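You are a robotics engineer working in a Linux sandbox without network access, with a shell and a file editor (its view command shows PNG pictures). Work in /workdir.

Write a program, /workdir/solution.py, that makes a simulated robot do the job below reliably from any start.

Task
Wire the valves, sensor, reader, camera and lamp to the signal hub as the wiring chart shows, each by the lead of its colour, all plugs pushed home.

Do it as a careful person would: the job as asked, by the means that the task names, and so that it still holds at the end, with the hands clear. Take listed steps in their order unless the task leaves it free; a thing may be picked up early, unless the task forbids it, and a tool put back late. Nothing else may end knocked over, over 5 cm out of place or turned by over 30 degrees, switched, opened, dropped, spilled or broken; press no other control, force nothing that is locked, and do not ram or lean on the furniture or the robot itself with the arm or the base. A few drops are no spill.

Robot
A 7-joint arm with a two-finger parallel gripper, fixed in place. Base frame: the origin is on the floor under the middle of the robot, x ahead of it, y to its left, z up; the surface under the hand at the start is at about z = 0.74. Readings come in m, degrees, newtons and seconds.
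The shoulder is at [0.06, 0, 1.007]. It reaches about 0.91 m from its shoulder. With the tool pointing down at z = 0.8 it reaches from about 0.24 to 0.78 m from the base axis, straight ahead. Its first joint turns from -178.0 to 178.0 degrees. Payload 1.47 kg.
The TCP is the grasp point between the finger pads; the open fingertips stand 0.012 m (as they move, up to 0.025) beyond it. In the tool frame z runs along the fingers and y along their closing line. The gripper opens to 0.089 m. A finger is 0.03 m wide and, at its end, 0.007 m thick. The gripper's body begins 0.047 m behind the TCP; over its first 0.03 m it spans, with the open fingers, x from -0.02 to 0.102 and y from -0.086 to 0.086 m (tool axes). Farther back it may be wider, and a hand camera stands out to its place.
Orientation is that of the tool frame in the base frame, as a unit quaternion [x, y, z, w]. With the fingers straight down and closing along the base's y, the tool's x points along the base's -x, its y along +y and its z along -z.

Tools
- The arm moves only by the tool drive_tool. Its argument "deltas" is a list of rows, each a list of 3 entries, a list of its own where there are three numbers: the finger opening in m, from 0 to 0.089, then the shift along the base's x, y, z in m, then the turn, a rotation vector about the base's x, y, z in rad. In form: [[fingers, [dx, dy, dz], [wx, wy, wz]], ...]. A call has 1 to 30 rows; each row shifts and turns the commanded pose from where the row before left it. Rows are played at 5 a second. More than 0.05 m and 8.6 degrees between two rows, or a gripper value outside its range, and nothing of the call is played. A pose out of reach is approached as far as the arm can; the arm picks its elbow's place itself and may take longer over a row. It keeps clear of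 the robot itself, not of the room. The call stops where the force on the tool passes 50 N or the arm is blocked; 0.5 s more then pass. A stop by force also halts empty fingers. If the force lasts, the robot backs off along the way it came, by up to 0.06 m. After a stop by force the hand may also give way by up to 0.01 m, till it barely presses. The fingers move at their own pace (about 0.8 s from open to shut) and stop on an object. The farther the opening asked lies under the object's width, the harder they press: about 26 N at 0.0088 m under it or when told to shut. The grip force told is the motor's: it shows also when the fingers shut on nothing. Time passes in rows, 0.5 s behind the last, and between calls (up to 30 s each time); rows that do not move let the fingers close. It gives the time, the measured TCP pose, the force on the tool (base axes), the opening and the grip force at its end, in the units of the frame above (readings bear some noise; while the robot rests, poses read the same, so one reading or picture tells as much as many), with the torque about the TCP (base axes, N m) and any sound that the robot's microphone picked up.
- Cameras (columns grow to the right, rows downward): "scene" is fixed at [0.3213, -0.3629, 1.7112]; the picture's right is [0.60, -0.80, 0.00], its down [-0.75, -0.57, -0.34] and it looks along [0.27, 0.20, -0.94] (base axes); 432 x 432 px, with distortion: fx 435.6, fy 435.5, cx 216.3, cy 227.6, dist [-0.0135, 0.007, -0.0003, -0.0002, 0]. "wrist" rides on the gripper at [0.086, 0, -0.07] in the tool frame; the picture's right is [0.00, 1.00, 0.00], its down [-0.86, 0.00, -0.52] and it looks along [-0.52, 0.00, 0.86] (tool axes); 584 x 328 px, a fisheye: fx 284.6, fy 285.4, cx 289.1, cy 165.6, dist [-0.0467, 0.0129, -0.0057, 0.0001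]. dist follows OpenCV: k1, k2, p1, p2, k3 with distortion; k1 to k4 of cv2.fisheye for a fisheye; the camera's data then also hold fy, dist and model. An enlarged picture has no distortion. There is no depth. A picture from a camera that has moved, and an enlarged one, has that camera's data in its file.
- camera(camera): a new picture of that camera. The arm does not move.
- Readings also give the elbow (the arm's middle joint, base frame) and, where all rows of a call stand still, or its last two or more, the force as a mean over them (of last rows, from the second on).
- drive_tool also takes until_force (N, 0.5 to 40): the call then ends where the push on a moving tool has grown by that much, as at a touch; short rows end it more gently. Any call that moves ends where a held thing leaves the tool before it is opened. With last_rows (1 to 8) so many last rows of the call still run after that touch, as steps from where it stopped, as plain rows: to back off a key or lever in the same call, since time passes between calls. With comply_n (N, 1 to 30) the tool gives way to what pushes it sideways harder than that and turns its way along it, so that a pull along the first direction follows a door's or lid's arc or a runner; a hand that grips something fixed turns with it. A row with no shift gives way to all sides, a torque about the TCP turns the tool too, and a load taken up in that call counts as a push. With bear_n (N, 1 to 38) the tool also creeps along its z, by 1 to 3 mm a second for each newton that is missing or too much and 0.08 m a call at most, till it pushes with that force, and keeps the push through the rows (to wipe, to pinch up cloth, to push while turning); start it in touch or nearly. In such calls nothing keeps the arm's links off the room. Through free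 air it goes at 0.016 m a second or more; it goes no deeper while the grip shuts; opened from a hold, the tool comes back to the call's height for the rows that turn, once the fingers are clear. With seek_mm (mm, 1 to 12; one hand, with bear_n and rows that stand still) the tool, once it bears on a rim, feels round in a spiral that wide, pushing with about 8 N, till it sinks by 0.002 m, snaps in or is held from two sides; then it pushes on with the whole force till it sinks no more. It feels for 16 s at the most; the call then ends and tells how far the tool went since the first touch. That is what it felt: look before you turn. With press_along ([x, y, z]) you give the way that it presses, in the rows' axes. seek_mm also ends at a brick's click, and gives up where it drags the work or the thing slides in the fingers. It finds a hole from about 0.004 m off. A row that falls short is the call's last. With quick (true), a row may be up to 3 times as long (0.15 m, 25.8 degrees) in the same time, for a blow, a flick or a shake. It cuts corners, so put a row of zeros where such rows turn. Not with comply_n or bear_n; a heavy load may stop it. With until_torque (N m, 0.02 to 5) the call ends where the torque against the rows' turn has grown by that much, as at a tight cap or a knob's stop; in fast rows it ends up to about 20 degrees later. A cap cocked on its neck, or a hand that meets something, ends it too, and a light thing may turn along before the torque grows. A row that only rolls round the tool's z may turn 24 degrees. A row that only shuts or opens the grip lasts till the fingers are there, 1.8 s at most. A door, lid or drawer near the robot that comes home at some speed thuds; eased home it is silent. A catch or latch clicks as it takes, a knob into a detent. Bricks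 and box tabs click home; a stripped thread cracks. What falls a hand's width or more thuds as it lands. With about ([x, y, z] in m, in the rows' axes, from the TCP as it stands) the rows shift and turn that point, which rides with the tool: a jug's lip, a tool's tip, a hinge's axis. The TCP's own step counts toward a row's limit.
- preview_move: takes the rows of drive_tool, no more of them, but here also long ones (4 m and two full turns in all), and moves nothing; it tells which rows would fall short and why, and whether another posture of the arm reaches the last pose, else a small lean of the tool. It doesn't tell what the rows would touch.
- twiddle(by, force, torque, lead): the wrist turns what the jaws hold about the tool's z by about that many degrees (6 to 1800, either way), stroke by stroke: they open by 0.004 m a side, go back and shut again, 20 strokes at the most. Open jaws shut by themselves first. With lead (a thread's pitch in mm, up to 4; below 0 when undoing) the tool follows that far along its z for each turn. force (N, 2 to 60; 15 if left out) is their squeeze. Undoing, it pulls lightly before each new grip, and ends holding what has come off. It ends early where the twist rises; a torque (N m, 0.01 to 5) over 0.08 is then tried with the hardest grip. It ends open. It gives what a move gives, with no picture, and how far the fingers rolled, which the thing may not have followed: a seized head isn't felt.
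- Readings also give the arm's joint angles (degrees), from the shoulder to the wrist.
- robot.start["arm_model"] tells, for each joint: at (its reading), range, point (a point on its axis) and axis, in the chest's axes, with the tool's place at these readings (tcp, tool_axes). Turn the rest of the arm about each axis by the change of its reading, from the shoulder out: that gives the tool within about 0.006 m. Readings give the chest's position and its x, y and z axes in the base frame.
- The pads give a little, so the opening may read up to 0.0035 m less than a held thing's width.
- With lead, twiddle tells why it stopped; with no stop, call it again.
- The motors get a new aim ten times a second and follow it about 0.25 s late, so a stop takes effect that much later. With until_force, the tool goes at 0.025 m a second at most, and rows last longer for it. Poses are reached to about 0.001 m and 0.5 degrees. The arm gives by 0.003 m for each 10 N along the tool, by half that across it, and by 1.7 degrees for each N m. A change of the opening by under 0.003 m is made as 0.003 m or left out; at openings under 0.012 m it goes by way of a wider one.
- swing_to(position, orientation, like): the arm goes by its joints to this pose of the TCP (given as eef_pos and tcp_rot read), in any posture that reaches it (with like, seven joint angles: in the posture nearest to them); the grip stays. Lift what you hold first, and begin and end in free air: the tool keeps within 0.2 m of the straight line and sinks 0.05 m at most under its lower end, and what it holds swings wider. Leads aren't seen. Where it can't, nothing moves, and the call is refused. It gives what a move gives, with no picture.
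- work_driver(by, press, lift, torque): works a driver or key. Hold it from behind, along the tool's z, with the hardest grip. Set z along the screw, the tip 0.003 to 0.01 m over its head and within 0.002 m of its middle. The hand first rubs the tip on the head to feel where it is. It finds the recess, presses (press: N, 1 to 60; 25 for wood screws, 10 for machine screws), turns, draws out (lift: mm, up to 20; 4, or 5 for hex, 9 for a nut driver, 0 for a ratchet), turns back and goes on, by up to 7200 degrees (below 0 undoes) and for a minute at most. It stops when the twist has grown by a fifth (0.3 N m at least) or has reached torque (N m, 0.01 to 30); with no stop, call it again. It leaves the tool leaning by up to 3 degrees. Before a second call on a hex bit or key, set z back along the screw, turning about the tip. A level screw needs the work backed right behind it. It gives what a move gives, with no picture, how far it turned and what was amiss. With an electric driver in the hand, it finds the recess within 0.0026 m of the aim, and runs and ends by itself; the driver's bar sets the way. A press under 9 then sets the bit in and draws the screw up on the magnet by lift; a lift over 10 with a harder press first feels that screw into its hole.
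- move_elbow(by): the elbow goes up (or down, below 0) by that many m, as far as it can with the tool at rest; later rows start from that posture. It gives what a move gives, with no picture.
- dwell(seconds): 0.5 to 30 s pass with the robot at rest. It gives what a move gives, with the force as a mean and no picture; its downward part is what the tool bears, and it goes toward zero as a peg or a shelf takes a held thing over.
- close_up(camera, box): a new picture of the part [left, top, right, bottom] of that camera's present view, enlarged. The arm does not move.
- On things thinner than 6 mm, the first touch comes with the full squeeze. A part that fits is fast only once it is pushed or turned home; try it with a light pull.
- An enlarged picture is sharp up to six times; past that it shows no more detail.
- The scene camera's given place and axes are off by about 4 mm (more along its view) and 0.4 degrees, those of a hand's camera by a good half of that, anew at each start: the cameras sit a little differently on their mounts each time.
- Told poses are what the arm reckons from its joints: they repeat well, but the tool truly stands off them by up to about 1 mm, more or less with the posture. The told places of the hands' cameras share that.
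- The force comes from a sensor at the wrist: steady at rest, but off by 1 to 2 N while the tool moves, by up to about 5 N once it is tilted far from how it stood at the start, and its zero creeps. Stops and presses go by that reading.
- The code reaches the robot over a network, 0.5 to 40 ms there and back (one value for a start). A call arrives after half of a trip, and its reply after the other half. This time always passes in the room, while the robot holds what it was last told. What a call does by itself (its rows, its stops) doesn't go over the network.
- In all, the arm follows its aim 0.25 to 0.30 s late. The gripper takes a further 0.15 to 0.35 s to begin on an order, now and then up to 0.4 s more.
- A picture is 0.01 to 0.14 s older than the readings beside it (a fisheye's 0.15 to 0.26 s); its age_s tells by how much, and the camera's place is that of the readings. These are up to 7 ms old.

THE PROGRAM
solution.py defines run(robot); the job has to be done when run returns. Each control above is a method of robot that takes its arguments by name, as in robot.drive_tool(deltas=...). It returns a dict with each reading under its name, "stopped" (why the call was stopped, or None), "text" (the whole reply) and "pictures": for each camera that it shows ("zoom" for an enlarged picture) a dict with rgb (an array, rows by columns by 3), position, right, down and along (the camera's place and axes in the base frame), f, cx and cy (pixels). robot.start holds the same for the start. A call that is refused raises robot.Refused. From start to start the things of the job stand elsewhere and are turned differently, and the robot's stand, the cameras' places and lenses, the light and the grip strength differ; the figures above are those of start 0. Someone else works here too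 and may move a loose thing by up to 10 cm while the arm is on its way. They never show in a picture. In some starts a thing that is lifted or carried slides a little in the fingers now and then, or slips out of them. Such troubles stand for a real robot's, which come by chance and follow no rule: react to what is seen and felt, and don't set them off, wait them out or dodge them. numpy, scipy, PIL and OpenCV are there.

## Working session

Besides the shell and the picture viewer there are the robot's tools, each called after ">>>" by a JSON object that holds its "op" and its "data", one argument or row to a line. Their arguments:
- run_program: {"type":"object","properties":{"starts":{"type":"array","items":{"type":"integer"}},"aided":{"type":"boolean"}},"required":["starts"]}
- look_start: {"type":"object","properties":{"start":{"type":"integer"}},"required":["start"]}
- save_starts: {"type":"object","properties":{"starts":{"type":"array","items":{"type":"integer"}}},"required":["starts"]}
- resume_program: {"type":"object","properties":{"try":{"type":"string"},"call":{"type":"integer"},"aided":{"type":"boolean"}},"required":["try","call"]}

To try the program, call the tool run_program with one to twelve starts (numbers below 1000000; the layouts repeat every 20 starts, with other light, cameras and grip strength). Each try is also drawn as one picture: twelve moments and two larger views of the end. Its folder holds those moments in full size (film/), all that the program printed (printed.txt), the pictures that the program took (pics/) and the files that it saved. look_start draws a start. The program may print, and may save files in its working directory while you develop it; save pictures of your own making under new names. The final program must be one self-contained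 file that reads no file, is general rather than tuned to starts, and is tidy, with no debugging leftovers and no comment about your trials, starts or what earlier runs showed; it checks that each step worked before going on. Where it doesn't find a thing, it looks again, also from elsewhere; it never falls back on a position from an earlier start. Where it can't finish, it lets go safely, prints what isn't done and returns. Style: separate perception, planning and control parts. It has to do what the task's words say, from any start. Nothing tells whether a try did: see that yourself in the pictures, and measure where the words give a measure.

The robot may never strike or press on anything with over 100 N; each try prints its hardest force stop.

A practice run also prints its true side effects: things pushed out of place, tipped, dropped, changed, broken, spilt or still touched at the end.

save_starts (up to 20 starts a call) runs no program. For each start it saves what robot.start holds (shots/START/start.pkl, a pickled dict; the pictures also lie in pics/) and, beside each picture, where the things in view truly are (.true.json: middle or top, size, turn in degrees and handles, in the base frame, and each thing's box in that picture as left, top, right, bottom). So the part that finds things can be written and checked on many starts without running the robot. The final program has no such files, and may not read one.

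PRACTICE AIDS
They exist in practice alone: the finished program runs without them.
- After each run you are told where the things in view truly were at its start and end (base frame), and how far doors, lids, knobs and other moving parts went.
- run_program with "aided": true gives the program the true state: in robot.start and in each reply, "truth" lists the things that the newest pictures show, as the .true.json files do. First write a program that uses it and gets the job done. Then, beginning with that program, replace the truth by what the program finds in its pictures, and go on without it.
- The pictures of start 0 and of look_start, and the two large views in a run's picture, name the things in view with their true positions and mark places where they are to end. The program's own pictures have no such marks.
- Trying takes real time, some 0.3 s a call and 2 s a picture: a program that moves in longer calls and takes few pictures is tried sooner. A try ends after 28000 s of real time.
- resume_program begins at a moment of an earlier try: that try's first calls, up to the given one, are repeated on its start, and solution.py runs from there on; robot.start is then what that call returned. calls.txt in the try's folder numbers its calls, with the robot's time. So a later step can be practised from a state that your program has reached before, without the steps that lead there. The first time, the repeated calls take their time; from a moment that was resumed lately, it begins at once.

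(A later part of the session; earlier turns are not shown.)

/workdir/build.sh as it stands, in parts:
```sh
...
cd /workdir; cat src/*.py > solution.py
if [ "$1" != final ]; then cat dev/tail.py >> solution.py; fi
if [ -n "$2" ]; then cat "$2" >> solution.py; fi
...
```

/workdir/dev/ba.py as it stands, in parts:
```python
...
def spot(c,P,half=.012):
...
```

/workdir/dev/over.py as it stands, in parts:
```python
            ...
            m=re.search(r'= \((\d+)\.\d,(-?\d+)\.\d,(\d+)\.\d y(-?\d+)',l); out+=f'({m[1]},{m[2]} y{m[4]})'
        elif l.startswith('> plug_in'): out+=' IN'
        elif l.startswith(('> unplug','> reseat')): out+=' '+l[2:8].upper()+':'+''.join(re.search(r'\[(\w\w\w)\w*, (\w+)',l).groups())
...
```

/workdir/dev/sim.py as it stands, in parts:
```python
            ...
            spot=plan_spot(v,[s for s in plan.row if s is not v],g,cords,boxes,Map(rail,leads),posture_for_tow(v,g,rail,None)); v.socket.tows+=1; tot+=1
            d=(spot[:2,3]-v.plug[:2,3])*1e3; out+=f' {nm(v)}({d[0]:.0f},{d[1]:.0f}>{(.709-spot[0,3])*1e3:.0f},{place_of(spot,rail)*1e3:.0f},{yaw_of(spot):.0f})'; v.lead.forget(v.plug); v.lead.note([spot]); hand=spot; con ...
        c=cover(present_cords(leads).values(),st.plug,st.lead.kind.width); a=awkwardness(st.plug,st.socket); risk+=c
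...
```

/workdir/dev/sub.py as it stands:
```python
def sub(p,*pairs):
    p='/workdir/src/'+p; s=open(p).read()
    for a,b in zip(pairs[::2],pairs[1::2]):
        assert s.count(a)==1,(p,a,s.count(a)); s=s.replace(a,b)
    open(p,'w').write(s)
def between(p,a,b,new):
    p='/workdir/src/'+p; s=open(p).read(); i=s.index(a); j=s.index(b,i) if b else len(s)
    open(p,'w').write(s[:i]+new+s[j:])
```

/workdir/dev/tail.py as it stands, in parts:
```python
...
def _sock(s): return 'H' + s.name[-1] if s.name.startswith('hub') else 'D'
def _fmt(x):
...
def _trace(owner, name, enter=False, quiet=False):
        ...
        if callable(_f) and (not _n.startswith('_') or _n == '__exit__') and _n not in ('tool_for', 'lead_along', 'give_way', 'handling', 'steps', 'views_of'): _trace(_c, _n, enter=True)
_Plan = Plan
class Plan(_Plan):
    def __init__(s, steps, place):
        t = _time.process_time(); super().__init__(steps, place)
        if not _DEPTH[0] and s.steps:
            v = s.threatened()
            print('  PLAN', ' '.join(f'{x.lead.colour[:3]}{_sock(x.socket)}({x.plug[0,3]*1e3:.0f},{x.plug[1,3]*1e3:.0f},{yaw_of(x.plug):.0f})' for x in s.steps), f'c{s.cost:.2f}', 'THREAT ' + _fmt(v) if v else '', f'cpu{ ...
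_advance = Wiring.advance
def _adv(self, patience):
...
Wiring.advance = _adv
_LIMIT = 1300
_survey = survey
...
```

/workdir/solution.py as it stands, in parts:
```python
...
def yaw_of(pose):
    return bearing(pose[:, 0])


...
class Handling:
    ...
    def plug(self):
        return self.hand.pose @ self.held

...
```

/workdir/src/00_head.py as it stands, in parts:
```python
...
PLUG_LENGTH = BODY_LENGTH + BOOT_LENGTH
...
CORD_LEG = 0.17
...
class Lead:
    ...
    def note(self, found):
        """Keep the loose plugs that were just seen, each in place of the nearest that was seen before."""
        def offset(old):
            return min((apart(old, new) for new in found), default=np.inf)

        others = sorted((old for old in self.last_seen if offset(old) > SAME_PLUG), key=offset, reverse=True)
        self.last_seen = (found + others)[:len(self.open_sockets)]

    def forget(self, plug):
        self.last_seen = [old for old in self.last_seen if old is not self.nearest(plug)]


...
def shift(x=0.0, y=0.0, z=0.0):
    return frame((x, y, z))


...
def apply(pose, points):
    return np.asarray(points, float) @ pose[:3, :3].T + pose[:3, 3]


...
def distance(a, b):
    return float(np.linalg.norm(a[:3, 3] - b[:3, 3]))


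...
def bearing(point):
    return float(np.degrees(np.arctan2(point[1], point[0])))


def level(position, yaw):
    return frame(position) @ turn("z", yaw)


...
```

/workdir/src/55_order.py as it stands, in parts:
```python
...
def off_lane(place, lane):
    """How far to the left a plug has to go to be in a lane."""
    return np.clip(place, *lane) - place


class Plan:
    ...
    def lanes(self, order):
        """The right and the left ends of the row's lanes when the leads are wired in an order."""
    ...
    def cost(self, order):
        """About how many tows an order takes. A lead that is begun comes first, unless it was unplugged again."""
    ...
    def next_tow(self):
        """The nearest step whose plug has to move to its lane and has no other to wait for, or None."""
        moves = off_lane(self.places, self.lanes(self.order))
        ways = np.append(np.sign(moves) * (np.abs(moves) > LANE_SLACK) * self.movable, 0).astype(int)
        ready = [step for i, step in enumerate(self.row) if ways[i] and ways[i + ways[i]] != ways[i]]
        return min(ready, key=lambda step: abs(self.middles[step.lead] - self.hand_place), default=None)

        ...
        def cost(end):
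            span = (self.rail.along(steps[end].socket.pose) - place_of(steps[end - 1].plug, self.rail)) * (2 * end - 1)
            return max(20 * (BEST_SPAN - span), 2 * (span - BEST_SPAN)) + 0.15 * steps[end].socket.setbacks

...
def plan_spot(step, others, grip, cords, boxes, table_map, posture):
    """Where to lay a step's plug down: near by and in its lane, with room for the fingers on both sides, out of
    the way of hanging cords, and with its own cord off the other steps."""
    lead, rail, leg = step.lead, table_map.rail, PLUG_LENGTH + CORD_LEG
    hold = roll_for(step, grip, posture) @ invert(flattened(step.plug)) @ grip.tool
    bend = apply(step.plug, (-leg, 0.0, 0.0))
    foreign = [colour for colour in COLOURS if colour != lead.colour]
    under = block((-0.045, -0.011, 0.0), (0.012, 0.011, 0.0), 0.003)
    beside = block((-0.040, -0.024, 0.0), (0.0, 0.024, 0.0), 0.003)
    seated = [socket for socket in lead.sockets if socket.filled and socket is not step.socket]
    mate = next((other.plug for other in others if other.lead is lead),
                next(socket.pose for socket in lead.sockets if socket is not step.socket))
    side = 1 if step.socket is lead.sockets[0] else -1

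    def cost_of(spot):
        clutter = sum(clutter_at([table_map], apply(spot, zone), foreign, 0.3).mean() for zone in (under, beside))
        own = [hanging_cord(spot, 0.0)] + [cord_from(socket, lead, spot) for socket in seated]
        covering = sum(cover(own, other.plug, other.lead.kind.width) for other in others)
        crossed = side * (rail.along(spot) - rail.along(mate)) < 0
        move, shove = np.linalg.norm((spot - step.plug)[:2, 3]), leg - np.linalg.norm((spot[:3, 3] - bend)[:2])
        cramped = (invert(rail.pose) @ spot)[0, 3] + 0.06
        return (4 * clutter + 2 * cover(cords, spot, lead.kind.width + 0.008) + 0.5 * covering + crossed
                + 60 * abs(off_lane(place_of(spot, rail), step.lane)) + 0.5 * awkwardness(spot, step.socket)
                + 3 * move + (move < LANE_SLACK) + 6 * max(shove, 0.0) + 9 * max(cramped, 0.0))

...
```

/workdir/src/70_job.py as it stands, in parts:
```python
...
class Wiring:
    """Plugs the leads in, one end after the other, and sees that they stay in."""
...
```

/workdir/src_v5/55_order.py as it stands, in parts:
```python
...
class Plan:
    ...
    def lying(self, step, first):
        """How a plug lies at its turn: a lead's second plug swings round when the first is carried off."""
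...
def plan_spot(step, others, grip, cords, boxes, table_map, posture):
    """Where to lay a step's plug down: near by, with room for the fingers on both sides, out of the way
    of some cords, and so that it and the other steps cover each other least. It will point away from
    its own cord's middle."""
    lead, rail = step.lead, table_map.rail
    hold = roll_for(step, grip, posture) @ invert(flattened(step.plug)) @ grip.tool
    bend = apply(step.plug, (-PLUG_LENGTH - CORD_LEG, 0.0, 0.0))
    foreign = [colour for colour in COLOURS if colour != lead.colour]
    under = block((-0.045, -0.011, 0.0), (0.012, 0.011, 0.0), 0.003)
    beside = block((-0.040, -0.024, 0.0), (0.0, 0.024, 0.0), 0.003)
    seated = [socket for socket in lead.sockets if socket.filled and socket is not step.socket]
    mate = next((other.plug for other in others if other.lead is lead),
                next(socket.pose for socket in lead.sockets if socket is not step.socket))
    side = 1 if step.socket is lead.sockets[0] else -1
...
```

```bash
cd /workdir/dev && python - <<'E'
from sub import *
f='55_order.py'
sub(f,'''        move, shove = np.linalg.norm((spot - step.plug)[:2, 3]), leg - np.linalg.norm((spot[:3, 3] - bend)[:2])
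''','''        move, bend = distance(spot, rail.lying(step.plug)), spot @ shift(-PLUG_LENGTH - CORD_LEG)
        strain = abs(distance(bend, spot) - distance(bend, mate))
''','6 * max(shove, 0.0)','6 * strain',
'''    lead, rail, leg = step.lead, table_map.rail, PLUG_LENGTH + CORD_LEG
''','''    lead, rail = step.lead, table_map.rail
''','''    bend = apply(step.plug, (-leg, 0.0, 0.0))
''','')
s=open('sim.py').read()
s=s.replace("v.lead.forget(v.plug); v.lead.note([spot]); hand=spot; continue","""v.lead.forget(v.plug); m=v.lead.last_seen[0]; mid=apply(m,(-.016,0,0)); b=apply(m,(-.213,0,0))+(spot-v.plug)[:3,3]/2; v.lead.last_seen=[spot,level(mid,bearing(mid-b))@shift(.016)]; hand=spot; continue""")
open('sim.py','w').write(s)
E
(python sim.py 0 > /tmp/s0 2>&1 & python sim.py 1 > /tmp/s1 2>&1; wait; cat /tmp/s0 /tmp/s1)
```

```text
0 r0.0  bD(-20,121>60,379,24) bH(-27,129>60,334,9) rD(37,119>60,257,-1) rH(18,102>75,217,-15) pH pD<0.5> kD kH gH gD yD yH rD rH bH bD
2 r0.0  bD(-39,128>90,379,45) bH(-37,134>60,339,28) rD(39,95>90,261,4) rH(48,102>90,215,-9) gD(-16,-12>60,-317,0) gH(-14,-21>60,-273,1) pH pD kD kH gH gD yD yH rD rH bH bD
4 r0.0  bD(4,100>105,379,23) bH(9,106>90,334,10) rD(-16,91>75,259,28) rH(-10,89>60,214,13) gD(2,-41>60,-317,3) gH(9,-50>60,-274,7) pD pH kD kH gH gD yD yH rD rH bH bD
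6 r0.0  bD(29,94>90,377,13) bH(34,114>75,335,5) rD(28,87>60,256,-17) rH(25,103>75,213,-21) kH(-14,25>60,-17,8) kD(-18,34>60,-60,5) pD pH kD kH gH gD yD yH rD rH bH bD
8 r0.0  bD(4,91>90,378,29) bH(13,93>60,331,19) rD(39,106>60,259,-9) rH(36,82>75,217,-16) gD(-13,-47>60,-319,-11) gH(-12,-53>60,-273,1) pD pH kD kH gH gD yD yH rD rH bH bD
10 r0.0  bD(20,79>60,379,-13) bH(27,80>75,333,-24) rD(-4,81>60,260,6) rH(1,88>60,214,-4) yD yH pD pH kD kH gH gD rD rH bH bD
12 r0.0  bD(-25,102>60,378,8) bH(-20,109>60,333,-4) rD(17,94>75,256,18) rH(25,106>60,216,7) gD(15,-97>105,-319,-11) gH(30,-103>105,-273,3) pD pH kD kH gH gD yD yH rD rH bH bD
14 r0.0  bD(-5,57>105,377,30) bH(4,63>75,335,22) rD(17,86>105,258,14) rH(14,97>105,217,3) kH(2,16>75,-16,5) kD(-1,24>75,-60,4) gD(-16,-44>135,-319,-27) gH(-12,-44>120,-274,-13) pD pH kD kH gH gD<0.6> yH yD rD rH bH bD
16 r0.0  bD(65,106>75,377,-5) bH(70,111>90,332,-21) rD(-3,84>60,260,-14) rH(5,85>75,214,-24) gD(36,-38>90,-319,28) gH(38,-39>120,-277,35) pH pD kD kH gH gD yD yH rD rH bH bD
18 r0.0  bD(-16,89>60,378,10) bH(-14,95>60,332,-1) rD(10,63>75,258,12) rH(6,74>75,216,5) gD(25,-32>60,-317,19) gH(32,-38>75,-274,24) pH pD kD kH gH gD yH yD rD rH bH bD
tows 58 12.892991781234741
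1 r0.0  bD(-13,87>60,378,27) bH(-28,91>60,332,16) rD(5,65>105,256,19) rH(10,75>90,214,11) kD(-14,14>75,-61,-7) gD(20,-46>90,-319,10) gH(20,-49>105,-272,17) pD pH kD kH gH gD yD yH rD rH bH bD
3 r0.0  bD(-23,104>60,376,17) bH(-26,111>60,330,4) rD(26,94>105,260,5) rH(33,100>105,214,-7) gD(0,-15>60,-321,-20) gH(-16,-21>60,-277,-19) pD pH kD kH gH gD yD yH rD rH bH bD
5 r0.0  bD(-21,68>60,376,18) bH(-28,78>60,334,9) rD(-3,92>60,258,-7) rH(1,95>75,212,-18) kH(-15,12>60,-19,15) kD(-27,19>60,-62,14) gD(21,-27>75,-326,15) gH(24,-24>90,-273,20) pD pH kD kH gH gD yD yH rD rH bH bD
7 r0.0  bD(22,112>75,379,25) bH(7,115>60,334,10) yD(-23,-19>60,24,6) kH(-36,-16>90,-63,1) gD(-4,-31>60,-340,-31) gH(-9,-35>45,-298,-22) pD(-18,-46>60,-253,-10) pH(-21,-56>60,-210,-5) rH rD bH bD yD yH kD kH pH pD gH gD
9 r0.0  bD(25,93>90,379,23) bH(9,100>75,333,13) rD(36,102>60,258,-7) rH(40,85>75,213,-22) gD(-5,-14>60,-317,19) gH(-2,-18>75,-273,20) pD pH kD kH gH gD yD yH rD rH bH bD
11 r0.0  bD(-44,85>165,379,48) bH(-22,80>120,332,35) rD(-23,89>60,257,17) rH(-28,99>60,216,5) gD(4,-32>75,-321,-3) gH(5,-37>75,-273,1) pD pH kD kH gH gD yD yH rD rH bH bD
13 r0.0  bD(-45,126>105,379,48) bH(-28,127>60,334,29) rD(17,72>105,259,9) rH(16,79>105,213,-0) gH(11,-16>60,-273,-16) pD pH kD kH gH gD yD yH rD rH bH bD
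15 r0.0  bD(20,69>75,377,12) bH(17,80>75,336,3) rD(-31,89>90,261,41) rH(-27,99>60,224,32) gD(-0,-20>105,-318,-14) gH(5,-28>90,-274,-12) pD pH kD kH gH gD yD yH rH rD bH bD
17 r0.0  bD(-6,76>60,379,25) bH(-20,80>60,332,15) rD(-2,79>60,259,10) rH(-1,85>60,213,-1) kH(2,16>60,-17,-8) kD(10,25>60,-61,-9) pH pD kD kH gH gD yD yH rD rH bH bD
19 r0.0  bD(4,106>150,380,20) bH(13,114>135,335,7) rD(-23,71>60,258,-7) rH(-8,79>60,216,-14) kD(-18,17>90,-61,-9) gD(17,-31>75,-321,-2) gH(19,-35>75,-273,2) pD pH kD kH gH gD yD yH rD rH bH bD
tows 65 14.666798830032349
```

```bash
cd /workdir && python - <<'E'
s=open('dev/tail.py').read()
i=s.index('_Plan = Plan'); j=s.index('_advance = Wiring.advance')
s=s[:i]+'''_Plan = Plan
class Plan(_Plan):
    def __init__(s, steps, rail, place):
        t = _time.process_time(); super().__init__(steps, rail, place)
        v = s.next_tow()
        print('  PLAN', ''.join(l.colour[:3] + ' ' for l in s.order), '|', ' '.join(f'{x.lead.colour[:3]}{_sock(x.socket)}({x.plug[0,3]*1e3:.0f},{x.plug[1,3]*1e3:.0f},{yaw_of(x.plug):.0f})@{p*1e3:.0f}{m*1e3:+.0f}' for x, p, m in zip(s.row, s.places, off_lane(s.places, s.lanes(s.order)))), f'c{s.cost(s.order):.2f}', 'TOW ' + _fmt(v) if v else '', f'cpu{_time.process_time() - t:.1f}', flush=True)
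_trace(Surroundings, 'roofed')
'''+s[j:]
s=s.replace('_LIMIT = 1300','_LIMIT = 850')
open('dev/tail.py','w').write(s)
s=open('dev/over.py').read()
s=s.replace("        elif l.startswith('> plug_in')","        elif l.startswith('> draw_back'): out+=' back'\n        elif l.startswith('> plug_in')")
open('dev/over.py','w').write(s)
E
./build.sh dev && python -m pyflakes solution.py | head; grep -n "self.steps(patience)" src/70_job.py; (for i in $(seq 1 200); do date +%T; ps -eo rss,pcpu,cmd --sort=-rss | head -4 | cut -c1-80; free -m | sed -n 2p; sleep 60; done > /tmp/mem.log 2>&1 &)
```

```text
2060 solution.py
152:            plan = Plan(self.steps(patience), self.rail, self.hand.pose)
176:            if not self.steps(patience):
python3.13: No module named pyflakes
```

>>> {"op": "run_program", "data": {
  "starts": [102,113,112,119,105,107,116,115,108,111],
  "aided": true
}}

```text
start 102: the program ran to its end; ended at 1025 s after 547 calls; force stops 0; side effects: none; picture: runs/019_start102/film.png
truly, at the start (base frame, m): red lead middle [0.446, 0.216, 0.743]; red plug middle [0.564, 0.225, 0.747], turned -99.0 degrees; red plug middle [0.557, 0.173, 0.747], turned -99.0 degrees; blue lead middle [0.547, 0.266, 0.743]; blue plug middle [0.644, 0.311, 0.747], turned -61.0 degrees; blue plug middle [0.67, 0.266, 0.747], turned -61.0 degrees; yellow lead middle [0.537, 0.122, 0.743]; yellow plug middle [0.652, 0.161, 0.747], turned -84.0 degrees; yellow plug middle [0.657, 0.109, 0.747], turned -84.0 degrees; black lead middle [0.482, 0.026, 0.743]; black plug middle [0.6, 0.043, 0.747], turned -95.0 degrees; black plug middle [0.595, -0.009, 0.747], turned -95.0 degrees; green lead middle [0.532, -0.226, 0.743]; green plug middle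 [0.647, -0.197, 0.747], turned -88.0 degrees; green plug middle [0.649, -0.249, 0.747], turned -88.0 degrees; purple lead middle [0.495, -0.1, 0.743]
truly, at the end (base frame, m): red lead middle [0.596, 0.234, 0.762]; red plug middle [0.693, 0.352, 0.78], turned -89.0 degrees; red plug middle [0.693, 0.115, 0.78], turned -90.0 degrees; blue lead middle [0.586, 0.246, 0.762]; blue plug middle [0.693, 0.308, 0.78], turned -90.0 degrees; blue plug middle [0.693, 0.155, 0.78], turned -90.0 degrees; yellow lead middle [0.585, 0.154, 0.76]; yellow plug middle [0.695, 0.233, 0.78], turned -90.0 degrees; yellow plug middle [0.695, 0.075, 0.78], turned -90.0 degrees; black lead middle [0.583, -0.043, 0.761]; black plug middle [0.693, 0.035, 0.78], turned -89.0 degrees; black plug middle [0.693, -0.115, 0.78], turned -91.0 degrees; green lead middle [0.598, -0.122, 0.765]; green plug middle [0.693, -0.005, 0.78], turned -90.0 degrees; green plug middle [0.693, -0.251, 0.78], turned -91.0 degrees; purple lead middle [0.584, -0.125, 0.762]
9.3,305.6,782.7 y-0.0 p0.0 r0.0), blue] = [(711.9,303.6,783.0 y0.3 p0.4 r0.3), 0.9408] cpu0.2
  plug_at = (711.9,303.6,781.7 y0.3 p0.4 r0.3) cpu0.3
  examine = (711.9,303.6,781.7 y0.3 p0.4 r0.3) cpu0.3
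  check = True cpu0.3
> check [red, D] [1991s]
> examine [red, D] [1991s]
> plug_at [red, D] [1991s]
    #544 drive_tool 4 {} 1.7s t=1020.4 (674.0,350.2,921.9 y0.1 p-14.0 r0.1) F[-0.3   0.4  -0.56] o22.7 j[  -5   76   94   64  -92   93 -120] 
    #545 close_up 0 {'box': [240, 45, 342, 147]} 1.6s TRUE (693,352,780 y1 t89) (693,115,780 y0 t90)
  fit_seated_plug[pic545, (709.3,349.6,782.2 y-0.0 p0.0 r0.0), red] = [(712.2,347.9,782.6 y0.7 p-0.5 r0.2), 0.8591] cpu0.3
  plug_at = (712.2,347.9,781.8 y0.7 p-0.5 r0.2) cpu0.3
  examine = (712.2,347.9,781.8 y0.7 p-0.5 r0.2) cpu0.3
  check = True cpu0.3
  audit = True cpu4.9
All plugs are home.
    #546 drive_tool 13 {} 3.8s t=1024.7 (441.5,1.1,1029.3 y-0.1 p-19.6 r0.1) F[-0.7  0.  -0.4] o22.7 j[ -82   89  134  136  -73  108 -124] 
                                                                                                                                                                                                                                                                                                                                                                                                                                                                                                                                                                                                                                                                                                                                                                                                                                                                                                                                                                                                                                                                                                                                                                                                                                                                                                                                                                                                                                                                                                                                                            
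END 1999 s real

start 113: the program ran to its end; ended at 1673 s after 859 calls; force stops 0; side effects: io red lead a is still touched; io red lead a does not stay where it was left; picture: runs/019_start113/film.png
truly, at the start (base frame, m): red lead middle [0.456, 0.155, 0.743]; red plug middle [0.571, 0.184, 0.748], turned -90.0 degrees; red plug middle [0.572, 0.131, 0.747], turned -90.0 degrees; blue lead middle [0.549, 0.168, 0.744]; blue plug middle [0.635, 0.25, 0.747], turned -58.0 degrees; blue plug middle [0.661, 0.205, 0.747], turned -58.0 degrees; yellow lead middle [0.531, 0.084, 0.743]; yellow plug middle [0.654, 0.097, 0.747], turned -105.0 degrees; yellow plug middle [0.64, 0.046, 0.747], turned -105.0 degrees; black lead middle [0.487, -0.007, 0.743]; black plug middle [0.606, -0.01, 0.747], turned -104.0 degrees; black plug middle [0.593, -0.06, 0.747], turned -104.0 degrees; green lead middle [0.504, -0.26, 0.743]; green plug middle [0.622, -0.263, 0.747], turned -104.0 degrees; green plug middle [0.61, -0.313, 0.747], turned -104.0 degrees; purple lead middle [0.487, -0.149, 0.743]
truly, at the end (base frame, m): red lead middle [0.549, 0.158, 0.766]; red plug middle [0.573, 0.303, 0.809], turned -72.0 degrees; red plug middle [0.693, 0.065, 0.78], turned -90.0 degrees; blue lead middle [0.532, 0.119, 0.748]; blue plug middle [0.571, 0.241, 0.747], turned -29.0 degrees; blue plug middle [0.646, 0.115, 0.751], turned -113.0 degrees; yellow lead middle [0.586, 0.095, 0.76]; yellow plug middle [0.695, 0.183, 0.78], turned -90.0 degrees; yellow plug middle [0.695, 0.025, 0.78], turned -90.0 degrees; black lead middle [0.583, -0.093, 0.761]; black plug middle [0.693, -0.015, 0.78], turned -89.0 degrees; black plug middle [0.693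, -0.164, 0.78], turned -91.0 degrees; green lead middle [0.598, -0.172, 0.764]; green plug middle [0.693, -0.055, 0.78], turned -90.0 degrees; green plug middle [0.693, -0.3, 0.78], turned -91.0 degrees; purple lead middle [0.584, -0.174, 0.762]
F[-0.3  0.3 -0.2] o23.0 j[ -23   47   67  110  -70   55 -102] 
Traceback (most recent call last):
  File "solution.py", line 2058, in run
    try: _run(_Robot(robot))
         ~~~~^^^^^^^^^^^^^^^
  File "solution.py", line 1956, in run
    Wiring(hand, rail, leads).run()
    ~~~~~~~~~~~~~~~~~~~~~~~~~~~~~^^
  File "solution.py", line 2018, in g
    try: r = f(*a, **k)
             ~^^^^^^^^^
  File "solution.py", line 1944, in run
    self.work_round(number * SETBACKS_PER_ROUND)
    ~~~~~~~~~~~~~~~^^^^^^^^^^^^^^^^^^^^^^^^^^^^^
  File "solution.py", line 2018, in g
    try: r = f(*a, **k)
             ~^^^^^^^^^
  File "solution.py", line 1940, in work_round
    attempt(self.advance, patience)
    ~~~~~~~^^^^^^^^^^^^^^^^^^^^^^^^
  File "solution.py", line 180, in attempt
    return step(*arguments)
  File "solution.py", line 2038, in _adv
    if _N[0] > _LIMIT: raise SystemError('time limit')
                       ^^^^^^^^^^^^^^^^^^^^^^^^^^^^^^^
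SystemError: time limit
                                                                                                                                                                                                                                                                                                                                                                                                                                                                                                                                                                                                                                                                                                                                                                                                                                                                                                                                                                                                                                                                                                                                                                                                                                                                                                                                                                                                                                                                                                                                                            
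END 3371 s real

start 112: the program ran to its end; ended at 960 s after 502 calls; force stops 0; side effects: none; picture: runs/019_start112/film.png
truly, at the start (base frame, m): red lead middle [0.49, 0.039, 0.743]; red plug middle [0.601, 0.079, 0.747], turned -83.0 degrees; red plug middle [0.608, 0.027, 0.747], turned -83.0 degrees; blue lead middle [0.541, 0.18, 0.743]; blue plug middle [0.658, 0.194, 0.747], turned -96.0 degrees; blue plug middle [0.653, 0.142, 0.747], turned -96.0 degrees; yellow lead middle [0.543, -0.043, 0.743]; yellow plug middle [0.659, -0.009, 0.747], turned -86.0 degrees; yellow plug middle [0.662, -0.061, 0.747], turned -86.0 degrees; black lead middle [0.527, -0.135, 0.743]; black plug middle [0.641, -0.104, 0.747], turned -87.0 degrees; black plug middle [0.644, -0.156, 0.747], turned -87.0 degrees; green lead middle [0.45, -0.296, 0.744]; green plug middle [0.558, -0.26, 0.748], turned -87.0 degrees; green plug middle [0.573, -0.311, 0.747], turned -88.0 degrees; purple lead middle [0.538, -0.267, 0.743]
truly, at the end (base frame, m): red lead middle [0.596, 0.084, 0.763]; red plug middle [0.693, 0.202, 0.78], turned -90.0 degrees; red plug middle [0.693, -0.035, 0.78], turned -90.0 degrees; blue lead middle [0.584, 0.081, 0.762]; blue plug middle [0.693, 0.158, 0.78], turned -90.0 degrees; blue plug middle [0.693, 0.005, 0.78], turned -90.0 degrees; yellow lead middle [0.585, 0.004, 0.76]; yellow plug middle [0.695, 0.083, 0.78], turned -90.0 degrees; yellow plug middle [0.695, -0.075, 0.78], turned -90.0 degrees; black lead middle [0.583, -0.19, 0.761]; black plug middle [0.693, -0.115, 0.78], turned -90.0 degrees; black plug middle [0.693, -0.265, 0.78], turned -91.0 degrees; green lead middle [0.597, -0.276, 0.767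]; green plug middle [0.693, -0.155, 0.78], turned -90.0 degrees; green plug middle [0.693, -0.401, 0.78], turned -90.0 degrees; purple lead middle [0.583, -0.263, 0.76]
pic498, (709.6,158.2,781.3 y0.0 p0.0 r0.0), blue] = [(709.9,157.9,781.3 y0.0 p0.3 r0.3), 0.9719] cpu0.2
  plug_at = (709.9,157.9,779.4 y0.0 p0.3 r0.3) cpu0.3
  examine = (709.9,157.9,779.4 y0.0 p0.3 r0.3) cpu0.3
  check = True cpu0.3
> check [red, D] [1800s]
> examine [red, D] [1800s]
> plug_at [red, D] [1800s]
    #499 drive_tool 4 {} 1.8s t=956.3 (705.7,201.7,920.2 y0.1 p-2.2 r-0.2) F[-0.46 -0.71 -0.05] o22.8 j[ 51  74 -92  57  78  98 172] 
    #500 close_up 0 {'box': [235, 44, 339, 148]} 1.9s TRUE (693,202,780 y0 t90) (693,-35,780 y0 t89)
  fit_seated_plug[pic500, (709.6,202.1,781.6 y0.0 p0.0 r0.0), red] = [(709.8,201.8,781.4 y0.4 p-0.0 r0.3), 0.9806] cpu0.2
  plug_at = (709.8,201.8,779.2 y0.4 p-0.0 r0.3) cpu0.3
  examine = (709.8,201.8,779.2 y0.4 p-0.0 r0.3) cpu0.3
  check = True cpu0.3
  audit = True cpu3.7
All plugs are home.
    #501 drive_tool 11 {} 3.4s t=959.5 (439.6,-0.6,1029.7 y0.1 p-19.9 r0.3) F[-0.2 -0.7 -0.2] o22.8 j[  95   76 -131  138   65   92  129] 
                                                                                                                                                                                                                                                                                                                                                                                                                                                                                                                                                                                                                                                                                                                                                                                                                                                                                                                                                                                                                                                                                                                                                                                                                                                                                               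                                                                                                                                                                                                                                                             
END 1807 s real

start 119: the program ran to its end; ended at 202 s after 91 calls; force stops 0; side effects: none; picture: runs/019_start119/film.png
truly, at the start (base frame, m): red lead middle [0.536, 0.189, 0.743]; red plug middle [0.656, 0.197, 0.747], turned -106.0 degrees; red plug middle [0.642, 0.147, 0.747], turned -106.0 degrees; blue lead middle [0.427, 0.244, 0.743]; blue plug middle [0.539, 0.284, 0.747], turned -83.0 degrees; blue plug middle [0.545, 0.232, 0.747], turned -83.0 degrees; yellow lead middle [0.525, 0.034, 0.743]; yellow plug middle [0.633, 0.088, 0.747], turned -75.0 degrees; yellow plug middle [0.646, 0.038, 0.747], turned -79.0 degrees; black lead middle [0.515, -0.019, 0.745]; black plug middle [0.634, -0.02, 0.747], turned -102.0 degrees; black plug middle [0.621, -0.07, 0.747], turned -101.0 degrees; green lead middle [0.484, -0.262, 0.743]; green plug middle [0.599, -0.232, 0.747], turned -88.0 degrees; green plug middle [0.601, -0.284, 0.747], turned -88.0 degrees; purple lead middle [0.513, -0.154, 0.743]
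truly, at the end (base frame, m): red lead middle [0.536, 0.189, 0.743]; red plug middle [0.656, 0.197, 0.747], turned -106.0 degrees; red plug middle [0.642, 0.147, 0.747], turned -106.0 degrees; blue lead middle [0.427, 0.244, 0.743]; blue plug middle [0.539, 0.284, 0.747], turned -83.0 degrees; blue plug middle [0.545, 0.232, 0.747], turned -83.0 degrees; yellow lead middle [0.525, 0.034, 0.743]; yellow plug middle [0.633, 0.088, 0.747], turned -75.0 degrees; yellow plug middle [0.646, 0.038, 0.747], turned -79.0 degrees; black lead middle [0.515, -0.019, 0.745]; black plug middle [0.634, -0.02, 0.747], turned -102.0 degrees; black plug middle [0.621, -0.07, 0.747], turned -101.0 degrees; green lead middle [0.484, -0.262, 0.743]; green plug middle [0.599, -0.232, 0.747], turned -88.0 degrees; green plug middle [0.601, -0.284, 0.747], turned -88.0 degrees; purple lead middle [0.513, -0.154, 0.743]
, PlugKind, PlugKind]] cpu1.9
  calibrate[[pic74, pic76, pic78, pic82, pic84, pic86 ..7], (705.9,5.2,776.2 y-0.3 p0.0 r0.0), [0.0983, 0.0589, 0.0195, -0.0198, -0.0589, -0.0980 ..12]] = [[-0.    -0.007  0.001 -0.008 -0.003  0.009], (705.9,5.2,775.8 y-0.4 p0.0 r0.0), [ 0.098  0.059  0.019 -0.02  -0.059 -0.098  0.292  0.249  0.175 -0.166 -0.232 -0.305], [PlugKind, PlugKind, PlugKind, PlugKind, PlugKind, PlugKind ..12]] cpu3.3
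  read_chart[pic72, Rail] = [[red, [<(23, 79)>, <(22, 108)>], <(27, 20)>], [blue, [<(22, 91)>, <(22, 101)>], <(27, 20)>], [yellow, [<(32, 167)>], <(28, 20)>], [black, [<(33, 171)>], <(28, 22)>], [green, [<(32, 117)>], <(29, 21)>], [purple, [<(33, 178)>], <(29, 21)>]] cpu0.3
Setback: the chart's rows and the devices' sockets do not tally.
Not done: the sockets and the chart could not be made out, so nothing is wired.
    #91 drive_tool 7 {} 6.0s t=201.5 (439.8,-0.7,1029.7 y0.1 p-20.0 r0.1) F[-0.1 -0.2  0.1] o88.8 j[  91   80 -132  138   68   97  127] 
                                                                                                                                                                                                                                                                                                                                                                                                                                                                                                                                                                                                                                                                                                                                                                                                                                                                                                                                                                                                                                                                                                                                                                                                                                                                                                                                                                                                                                                                                                                                                            
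END 291 s real

start 105: the program ran to its end; ended at 986 s after 522 calls; force stops 0; side effects: none; picture: runs/019_start105/film.png
truly, at the start (base frame, m): red lead middle [0.518, 0.136, 0.743]; red plug middle [0.636, 0.124, 0.747], turned -109.0 degrees; red plug middle [0.619, 0.075, 0.747], turned -109.0 degrees; blue lead middle [0.543, 0.222, 0.743]; blue plug middle [0.654, 0.264, 0.747], turned -82.0 degrees; blue plug middle [0.661, 0.212, 0.747], turned -82.0 degrees; yellow lead middle [0.533, 0.011, 0.743]; yellow plug middle [0.653, 0.029, 0.747], turned -94.0 degrees; yellow plug middle [0.649, -0.023, 0.747], turned -94.0 degrees; black lead middle [0.54, -0.111, 0.743]; black plug middle [0.648, -0.077, 0.747], turned -77.0 degrees; black plug middle [0.66, -0.127, 0.747], turned -77.0 degrees; green lead middle [0.479, -0.359, 0.743]; green plug middle [0.58, -0.297, 0.747], turned -71.0 degrees; green plug middle [0.597, -0.346, 0.747], turned -71.0 degrees; purple lead middle [0.461, -0.168, 0.743]
truly, at the end (base frame, m): red lead middle [0.596, 0.133, 0.763]; red plug middle [0.693, 0.252, 0.78], turned -89.0 degrees; red plug middle [0.693, 0.015, 0.78], turned -90.0 degrees; blue lead middle [0.584, 0.131, 0.762]; blue plug middle [0.693, 0.208, 0.78], turned -90.0 degrees; blue plug middle [0.693, 0.055, 0.78], turned -90.0 degrees; yellow lead middle [0.585, 0.054, 0.76]; yellow plug middle [0.695, 0.133, 0.78], turned -90.0 degrees; yellow plug middle [0.695, -0.025, 0.78], turned -90.0 degrees; black lead middle [0.584, -0.132, 0.762]; black plug middle [0.693, -0.065, 0.781], turned -89.0 degrees; black plug middle [0.693, -0.215, 0.78], turned -91.0 degrees; green lead middle [0.597, -0.227, 0.767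]; green plug middle [0.693, -0.105, 0.78], turned -90.0 degrees; green plug middle [0.693, -0.351, 0.78], turned -90.0 degrees; purple lead middle [0.583, -0.212, 0.76]
 [1861s]
> plug_at [red, D] [1861s]
    #519 drive_tool 4 {} 1.8s t=981.7 (698.8,248.8,921.3 y0.2 p-5.0 r0.1) F[-0.4 -0.1 -0.2] o22.7 j[  55   81 -103   58   89  101  175] out of reach, approached as far as the arm can: row 2 (row 2: joint 7 at its end (1 is at the shoulder); short by 0.004 m and 0.0 degrees)
    #520 drive_tool 2 {} 1.2s t=982.7 (698.9,248.7,921.6 y0.2 p-4.9 r0.1) F[-0.25 -0.27 -0.28] o22.7 j[  55   80 -102   58   89  101  175] 
    #521 close_up 0 {'box': [242, 43, 344, 145]} 1.7s TRUE (693,252,780 y1 t90) (693,15,780 y0 t89)
  fit_seated_plug[pic521, (709.8,252.7,781.5 y0.0 p0.0 r0.0), red] = [(710.0,252.7,781.5 y0.7 p0.7 r0.2), 0.8571] cpu0.3
  plug_at = (710.0,252.7,780.3 y0.7 p0.7 r0.2) cpu0.4
  examine = (710.0,252.7,780.3 y0.7 p0.7 r0.2) cpu0.4
  check = True cpu0.4
  audit = True cpu4.2
All plugs are home.
    #522 drive_tool 11 {} 3.7s t=985.9 (439.8,0.1,1030.4 y-0.4 p-20.0 r0.2) F[-0.3  0.  -0.2] o22.7 j[  88   84 -132  137   70  101  126] 
                                                                                                                                                                                                                                                                                                                                                                                                                                                                                                                                                                                                                                                                                                                                                                                                                                                                                                                                                                                                                                                                                                                                                                                                                                                                                               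                                                                                                                                                                                                                                                             
END 1870 s real

start 107: the program ran to its end; ended at 537 s after 386 calls; force stops 0; side effects: none; picture: runs/019_start107/film.png
truly, at the start (base frame, m): red lead middle [0.48, 0.033, 0.744]; red plug middle [0.598, 0.018, 0.747], turned -107.0 degrees; red plug middle [0.579, -0.029, 0.747], turned -110.0 degrees; blue lead middle [0.5, 0.084, 0.744]; blue plug middle [0.596, 0.14, 0.747], turned -77.0 degrees; blue plug middle [0.626, 0.093, 0.747], turned -78.0 degrees; yellow lead middle [0.543, -0.129, 0.743]; yellow plug middle [0.656, -0.087, 0.747], turned -82.0 degrees; yellow plug middle [0.664, -0.139, 0.747], turned -82.0 degrees; black lead middle [0.525, -0.208, 0.743]; black plug middle [0.639, -0.177, 0.747], turned -87.0 degrees; black plug middle [0.641, -0.229, 0.747], turned -87.0 degrees; green lead middle [0.543, -0.367, 0.744]; green plug middle [0.657, -0.394, 0.747], turned -112.0 degrees; green plug middle [0.638, -0.44, 0.747], turned -117.0 degrees; purple lead middle [0.538, -0.305, 0.744]
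truly, at the end (base frame, m): red lead middle [0.513, 0.107, 0.744]; red plug middle [0.634, 0.11, 0.747], turned -101.0 degrees; red plug middle [0.62, 0.066, 0.747], turned -99.0 degrees; blue lead middle [0.524, 0.154, 0.744]; blue plug middle [0.614, 0.227, 0.747], turned -62.0 degrees; blue plug middle [0.636, 0.191, 0.747], turned -59.0 degrees; yellow lead middle [0.543, -0.129, 0.743]; yellow plug middle [0.656, -0.087, 0.747], turned -82.0 degrees; yellow plug middle [0.664, -0.139, 0.747], turned -82.0 degrees; black lead middle [0.525, -0.208, 0.743]; black plug middle [0.639, -0.177, 0.747], turned -87.0 degrees; black plug middle [0.641, -0.229, 0.747], turned -87.0 degrees; green lead middle [0.536, -0.377, 0.744]; green plug middle [0.657, -0.394, 0.747], turned -113.0 degrees; green plug middle [0.606, -0.485, 0.747], turned -131.0 degrees; purple lead middle [0.538, -0.305, 0.744]
 0.4] o30.0 j[-42  67 -48  -4  55 133 160] out of reach, approached as far as the arm can: row 2 (row 2: joint 4 at its end (1 is at the shoulder); short by 0.037 m and 4.0 degrees)
Setback: a pose is out of reach.
  audit = False cpu0.1
Not done: the red plug into the red lead's device, the red plug into hub 2, the blue plug into the blue lead's device, the blue plug into hub 1, the yellow plug into the yellow lead's device, the yellow plug into hub 3, the black plug into hub 4, the black plug into the black lead's device, the green plug into hub 5, the green plug into the green lead's device, the purple plug into hub 6, the purple plug into the purple lead's device.
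    #385 drive_tool 10 {} 1.2s t=536.7 (519.3,-327.9,1025.7 y-14.1 p15.0 r10.7) F[ 0.1 -0.2  0.2] o30.0 j[-41  67 -48  -4  55 134 160] out of reach, approached as far as the arm can: row 2 (row 2: joint 4 at its end (1 is at the shoulder); short by 0.037 m and 4.0 degrees)
Setback: a pose is out of reach.
                                                                                                                                                                                                                                                                                                                                                                                                                                                                                                                                                                                                                                                                                                                                                                                                                                                                                                                                                                                                                                                                                                                                                                                                                                                                                                                                                                                                                                                                                                                                                            
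END 844 s real

start 116: the program ran to its end; ended at 943 s after 487 calls; force stops 0; side effects: none; picture: runs/019_start116/film.png
truly, at the start (base frame, m): red lead middle [0.518, 0.048, 0.743]; red plug middle [0.637, 0.031, 0.747], turned -115.0 degrees; red plug middle [0.615, -0.016, 0.747], turned -115.0 degrees; blue lead middle [0.436, 0.141, 0.743]; blue plug middle [0.553, 0.126, 0.747], turned -110.0 degrees; blue plug middle [0.536, 0.077, 0.747], turned -110.0 degrees; yellow lead middle [0.544, -0.096, 0.743]; yellow plug middle [0.662, -0.072, 0.747], turned -91.0 degrees; yellow plug middle [0.662, -0.124, 0.747], turned -91.0 degrees; black lead middle [0.525, -0.222, 0.743]; black plug middle [0.63, -0.168, 0.747], turned -74.0 degrees; black plug middle [0.644, -0.218, 0.747], turned -74.0 degrees; green lead middle [0.459, -0.476, 0.743]; green plug middle [0.539, -0.389, 0.747], turned -55.0 degrees; green plug middle [0.569, -0.431, 0.747], turned -55.0 degrees; purple lead middle [0.476, -0.302, 0.743]
truly, at the end (base frame, m): red lead middle [0.597, 0.031, 0.763]; red plug middle [0.693, 0.152, 0.78], turned -90.0 degrees; red plug middle [0.693, -0.085, 0.78], turned -90.0 degrees; blue lead middle [0.584, 0.03, 0.762]; blue plug middle [0.693, 0.108, 0.78], turned -90.0 degrees; blue plug middle [0.693, -0.045, 0.78], turned -90.0 degrees; yellow lead middle [0.585, -0.046, 0.76]; yellow plug middle [0.695, 0.033, 0.78], turned -90.0 degrees; yellow plug middle [0.695, -0.125, 0.78], turned -90.0 degrees; black lead middle [0.584, -0.24, 0.761]; black plug middle [0.693, -0.165, 0.78], turned -90.0 degrees; black plug middle [0.693, -0.315, 0.78], turned -91.0 degrees; green lead middle [0.597, -0.326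, 0.765]; green plug middle [0.693, -0.205, 0.78], turned -90.0 degrees; green plug middle [0.693, -0.451, 0.78], turned -90.0 degrees; purple lead middle [0.585, -0.311, 0.756]
g[pic483, (710.2,107.5,780.7 y0.0 p0.0 r0.0), blue] = [(710.8,107.7,780.8 y-0.1 p0.2 r0.1), 0.8963] cpu0.3
  plug_at = (710.8,107.7,779.8 y-0.1 p0.2 r0.1) cpu0.4
  examine = (710.8,107.7,779.8 y-0.1 p0.2 r0.1) cpu0.4
  check = True cpu0.4
> check [red, D] [1779s]
> examine [red, D] [1779s]
> plug_at [red, D] [1779s]
    #484 drive_tool 4 {} 1.9s t=939.9 (705.2,153.0,920.1 y0.1 p-1.9 r-0.0) F[0.05 0.19 0.17] o22.9 j[ 50  73 -92  63  76  97 166] 
    #485 close_up 0 {'box': [232, 44, 336, 148]} 2.3s TRUE (693,152,780 y0 t90) (693,-85,780 y0 t89)
  fit_seated_plug[pic485, (710.2,151.4,781.0 y0.0 p0.0 r0.0), red] = [(710.4,151.7,781.1 y0.1 p0.5 r0.1), 0.7750] cpu0.2
  plug_at = (710.4,151.7,779.8 y0.1 p0.5 r0.1) cpu0.3
  examine = (710.4,151.7,779.8 y0.1 p0.5 r0.1) cpu0.3
  check = True cpu0.3
  audit = True cpu4.2
All plugs are home.
    #486 drive_tool 10 {} 3.1s t=942.8 (439.8,-0.6,1029.6 y-0.0 p-20.3 r0.2) F[-0.1 -0.1  0.2] o22.9 j[  95   76 -131  138   65   92  129] 
                                                                                                                                                                                                                                                                                                                                                                                                                                                                                                                                                                                                                                                                                                                                                                                                                                                                                                                                                                                                                                                                                                                                                                                                                                                                                       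                                                                                                                                                                                                                                                                     
END 1786 s real

start 115: the program ran to its end; ended at 918 s after 503 calls; force stops 0; side effects: none; picture: runs/019_start115/film.png
truly, at the start (base frame, m): red lead middle [0.549, -0.045, 0.744]; red plug middle [0.636, 0.038, 0.747], turned -61.0 degrees; red plug middle [0.66, -0.009, 0.747], turned -57.0 degrees; blue lead middle [0.484, 0.141, 0.743]; blue plug middle [0.598, 0.174, 0.747], turned -87.0 degrees; blue plug middle [0.601, 0.122, 0.747], turned -87.0 degrees; yellow lead middle [0.529, -0.072, 0.745]; yellow plug middle [0.653, -0.057, 0.748], turned -93.0 degrees; yellow plug middle [0.639, -0.113, 0.747], turned -93.0 degrees; black lead middle [0.502, -0.142, 0.743]; black plug middle [0.619, -0.156, 0.747], turned -110.0 degrees; black plug middle [0.602, -0.205, 0.747], turned -110.0 degrees; green lead middle [0.48, -0.387, 0.743]; green plug middle [0.598, -0.384, 0.747], turned -101.0 degrees; green plug middle [0.588, -0.435, 0.747], turned -101.0 degrees; purple lead middle [0.477, -0.303, 0.743]
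truly, at the end (base frame, m): red lead middle [0.596, 0.034, 0.763]; red plug middle [0.693, 0.152, 0.78], turned -90.0 degrees; red plug middle [0.693, -0.085, 0.78], turned -90.0 degrees; blue lead middle [0.584, 0.031, 0.762]; blue plug middle [0.693, 0.108, 0.78], turned -90.0 degrees; blue plug middle [0.693, -0.045, 0.78], turned -90.0 degrees; yellow lead middle [0.585, -0.045, 0.76]; yellow plug middle [0.695, 0.033, 0.78], turned -90.0 degrees; yellow plug middle [0.695, -0.125, 0.78], turned -90.0 degrees; black lead middle [0.583, -0.24, 0.761]; black plug middle [0.693, -0.165, 0.78], turned -90.0 degrees; black plug middle [0.693, -0.314, 0.78], turned -91.0 degrees; green lead middle [0.597, -0.325, 0.766]; green plug middle [0.693, -0.205, 0.78], turned -90.0 degrees; green plug middle [0.693, -0.451, 0.78], turned -90.0 degrees; purple lead middle [0.583, -0.313, 0.76]
pic499, (710.6,106.6,779.6 y-0.1 p0.0 r0.0), blue] = [(710.8,107.1,779.6 y-0.2 p0.9 r-0.0), 0.9575] cpu0.3
  plug_at = (710.8,107.1,780.0 y-0.2 p0.9 r-0.0) cpu0.4
  examine = (710.8,107.1,780.0 y-0.2 p0.9 r-0.0) cpu0.4
  check = True cpu0.4
> check [red, D] [1818s]
> examine [red, D] [1818s]
> plug_at [red, D] [1818s]
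    #500 drive_tool 4 {} 2.0s t=915.4 (705.6,151.0,921.0 y-0.1 p-1.6 r-0.1) F[0.03 0.31 0.19] o22.9 j[ 50  70 -86  63  70  94 167] 
    #501 close_up 0 {'box': [239, 42, 341, 144]} 1.9s TRUE (693,152,780 y0 t90) (693,-85,780 y0 t89)
  fit_seated_plug[pic501, (710.7,150.5,779.1 y-0.1 p0.0 r0.0), red] = [(710.8,151.8,779.2 y0.3 p0.8 r0.2), 0.8718] cpu0.2
  plug_at = (710.8,151.8,780.0 y0.3 p0.8 r0.2) cpu0.2
  examine = (710.8,151.8,780.0 y0.3 p0.8 r0.2) cpu0.2
  check = True cpu0.2
  audit = True cpu3.8
All plugs are home.
    #502 drive_tool 10 {} 3.3s t=918.2 (439.9,-1.4,1029.9 y0.1 p-20.4 r0.2) F[0.  0.6 0.9] o22.9 j[ 102   70 -131  139   61   85  132] 
                                                                                                                                                                                                                                                                                                                                                                                                                                                                                                                                                                                                                                                                                                                                                                                                                                                                                                                                                                                                                                                                                                                                                                                                                                                                                                                                                                                                                                                                                                                                                            
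END 1825 s real

start 108: the program ran to its end; ended at 934 s after 502 calls; force stops 0; side effects: none; picture: runs/019_start108/film.png
truly, at the start (base frame, m): red lead middle [0.48, 0.129, 0.744]; red plug middle [0.595, 0.102, 0.748], turned -114.0 degrees; red plug middle [0.583, 0.083, 0.747], turned -101.0 degrees; blue lead middle [0.502, 0.167, 0.744]; blue plug middle [0.599, 0.234, 0.747], turned -72.0 degrees; blue plug middle [0.62, 0.186, 0.747], turned -69.0 degrees; yellow lead middle [0.493, -0.015, 0.743]; yellow plug middle [0.601, 0.039, 0.747], turned -76.0 degrees; yellow plug middle [0.613, -0.011, 0.747], turned -76.0 degrees; black lead middle [0.52, -0.102, 0.743]; black plug middle [0.635, -0.073, 0.747], turned -89.0 degrees; black plug middle [0.636, -0.125, 0.747], turned -89.0 degrees; green lead middle [0.53, -0.298, 0.743]; green plug middle [0.645, -0.277, 0.747], turned -88.0 degrees; green plug middle [0.646, -0.328, 0.747], turned -94.0 degrees; purple lead middle [0.536, -0.201, 0.743]
truly, at the end (base frame, m): red lead middle [0.614, 0.116, 0.766]; red plug middle [0.693, 0.252, 0.78], turned -88.0 degrees; red plug middle [0.693, 0.015, 0.78], turned -90.0 degrees; blue lead middle [0.599, 0.137, 0.771]; blue plug middle [0.693, 0.208, 0.78], turned -90.0 degrees; blue plug middle [0.693, 0.056, 0.78], turned -92.0 degrees; yellow lead middle [0.585, 0.054, 0.758]; yellow plug middle [0.695, 0.133, 0.78], turned -90.0 degrees; yellow plug middle [0.695, -0.025, 0.78], turned -90.0 degrees; black lead middle [0.584, -0.143, 0.762]; black plug middle [0.693, -0.065, 0.78], turned -89.0 degrees; black plug middle [0.693, -0.215, 0.78], turned -90.0 degrees; green lead middle [0.598, -0.222, 0.765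]; green plug middle [0.693, -0.105, 0.781], turned -90.0 degrees; green plug middle [0.693, -0.351, 0.78], turned -90.0 degrees; purple lead middle [0.584, -0.224, 0.762]
(708.9,208.2,782.2 y0.1 p0.0 r0.0), blue] = [(709.3,207.8,782.0 y-0.1 p-0.2 r0.3), 0.8704] cpu0.2
  plug_at = (709.3,207.8,779.2 y-0.1 p-0.2 r0.3) cpu0.3
  examine = (709.3,207.8,779.2 y-0.1 p-0.2 r0.3) cpu0.3
  check = True cpu0.3
> check [red, D] [1905s]
> examine [red, D] [1905s]
> plug_at [red, D] [1905s]
    #499 drive_tool 4 {} 2.1s t=931.0 (698.8,249.1,921.9 y0.0 p-4.9 r0.0) F[-0.35  0.95  0.49] o22.8 j[  54   82 -105   58   92  102  176] 
    #500 close_up 0 {'box': [242, 44, 342, 144]} 1.7s TRUE (693,252,780 y2 t90) (693,15,780 y0 t89)
  fit_seated_plug[pic500, (708.8,252.0,781.5 y0.1 p0.0 r0.0), red] = [(709.0,252.1,781.4 y1.8 p0.3 r0.1), 0.8176] cpu0.3
  plug_at = (709.0,252.1,779.3 y1.8 p0.3 r0.1) cpu0.3
  examine = (709.0,252.1,779.3 y1.8 p0.3 r0.1) cpu0.3
  check = True cpu0.3
  audit = True cpu4.1
All plugs are home.
    #501 drive_tool 11 {} 3.7s t=934.1 (439.4,-0.8,1029.1 y0.3 p-20.3 r0.1) F[ 0.7  0.8 -0.8] o22.8 j[  86   86 -133  138   71  104  125] 
                                                                                                                                                                                                                                                                                                                                                                                                                                                                                                                                                                                                                                                                                                                                                                                                                                                                                                                                                                                                                                                                                                                                                                                                                                                                                             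                                                                                                                                                                                                                                                               
END 1913 s real

start 111: the program ran to its end; ended at 1213 s after 628 calls; force stops 0; side effects: none; picture: runs/019_start111/film.png
truly, at the start (base frame, m): red lead middle [0.544, 0.142, 0.745]; red plug middle [0.656, 0.174, 0.747], turned -85.0 degrees; red plug middle [0.661, 0.123, 0.747], turned -86.0 degrees; blue lead middle [0.493, 0.208, 0.744]; blue plug middle [0.575, 0.298, 0.747], turned -54.0 degrees; blue plug middle [0.596, 0.257, 0.747], turned -52.0 degrees; yellow lead middle [0.5, 0.052, 0.743]; yellow plug middle [0.616, 0.085, 0.747], turned -87.0 degrees; yellow plug middle [0.619, 0.033, 0.747], turned -87.0 degrees; black lead middle [0.485, -0.047, 0.743]; black plug middle [0.598, -0.011, 0.747], turned -85.0 degrees; black plug middle [0.602, -0.063, 0.747], turned -85.0 degrees; green lead middle [0.498, -0.264, 0.743]; green plug middle [0.613, -0.235, 0.747], turned -89.0 degrees; green plug middle [0.614, -0.287, 0.747], turned -89.0 degrees; purple lead middle [0.538, -0.177, 0.743]
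truly, at the end (base frame, m): red lead middle [0.596, 0.182, 0.76]; red plug middle [0.693, 0.301, 0.78], turned -88.0 degrees; red plug middle [0.693, 0.065, 0.78], turned -90.0 degrees; blue lead middle [0.591, 0.171, 0.758]; blue plug middle [0.693, 0.258, 0.78], turned -89.0 degrees; blue plug middle [0.693, 0.105, 0.78], turned -90.0 degrees; yellow lead middle [0.587, 0.102, 0.756]; yellow plug middle [0.695, 0.183, 0.78], turned -90.0 degrees; yellow plug middle [0.695, 0.025, 0.78], turned -90.0 degrees; black lead middle [0.583, -0.093, 0.762]; black plug middle [0.693, -0.015, 0.78], turned -89.0 degrees; black plug middle [0.693, -0.164, 0.78], turned -91.0 degrees; green lead middle [0.597, -0.172, 0.765]; green plug middle [0.693, -0.055, 0.78], turned -90.0 degrees; green plug middle [0.693, -0.3, 0.78], turned -91.0 degrees; purple lead middle [0.584, -0.174, 0.762]
1,-0.1,1030.2 y0.4 p-20.1 r-0.2) F[-0.6 -1.2  1.5] o22.8 j[  89   84 -132  138   70  101  126] 
    #625 swing_to 0 {'position': [0.44, 0.0, 1.03], 'like': [-85, 65, 85, 120, -80, 55, -130]} 10.4s t=1206.1 (440.1,-0.3,1029.5 y-0.2 p-19.9 r0.3) F[-0.9 -1.6  1.2] o22.8 j[-108   64  132  140  -56   78 -136] 
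    #626 drive_tool 13 {} 3.5s t=1209.3 (687.3,303.4,922.1 y0.0 p-10.2 r-0.2) F[-0.34 -1.35  1.31] o22.8 j[  -5   57   62   64  -57   77 -130] 
    #627 close_up 0 {'box': [237, 42, 339, 144]} 2.0s TRUE (693,301,780 y2 t90) (693,65,780 y0 t90)
  fit_seated_plug[pic627, (711.6,303.3,781.4 y0.0 p0.0 r0.0), red] = [(711.6,301.8,781.4 y2.4 p0.2 r0.2), 0.9020] cpu0.3
  plug_at = (711.6,301.8,779.8 y2.4 p0.2 r0.2) cpu0.4
  examine = (711.6,301.8,779.8 y2.4 p0.2 r0.2) cpu0.4
  check = True cpu0.4
  audit = True cpu4.3
All plugs are home.
    #628 drive_tool 12 {} 4.0s t=1212.6 (439.7,1.1,1029.4 y0.0 p-19.8 r0.0) F[-1.  -1.5  1.4] o22.8 j[-108   63  132  140  -55   78 -136] 
                                                                                                                                                                                                                                                                                                                                                                                                                                                                                                                                                                                                                                                                                                                                                                                                                                                                                                                                                                                                                                                                                                                                                                                                                                                                                                                                                                                                                                                                                                                                                            
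END 2361 s real
```

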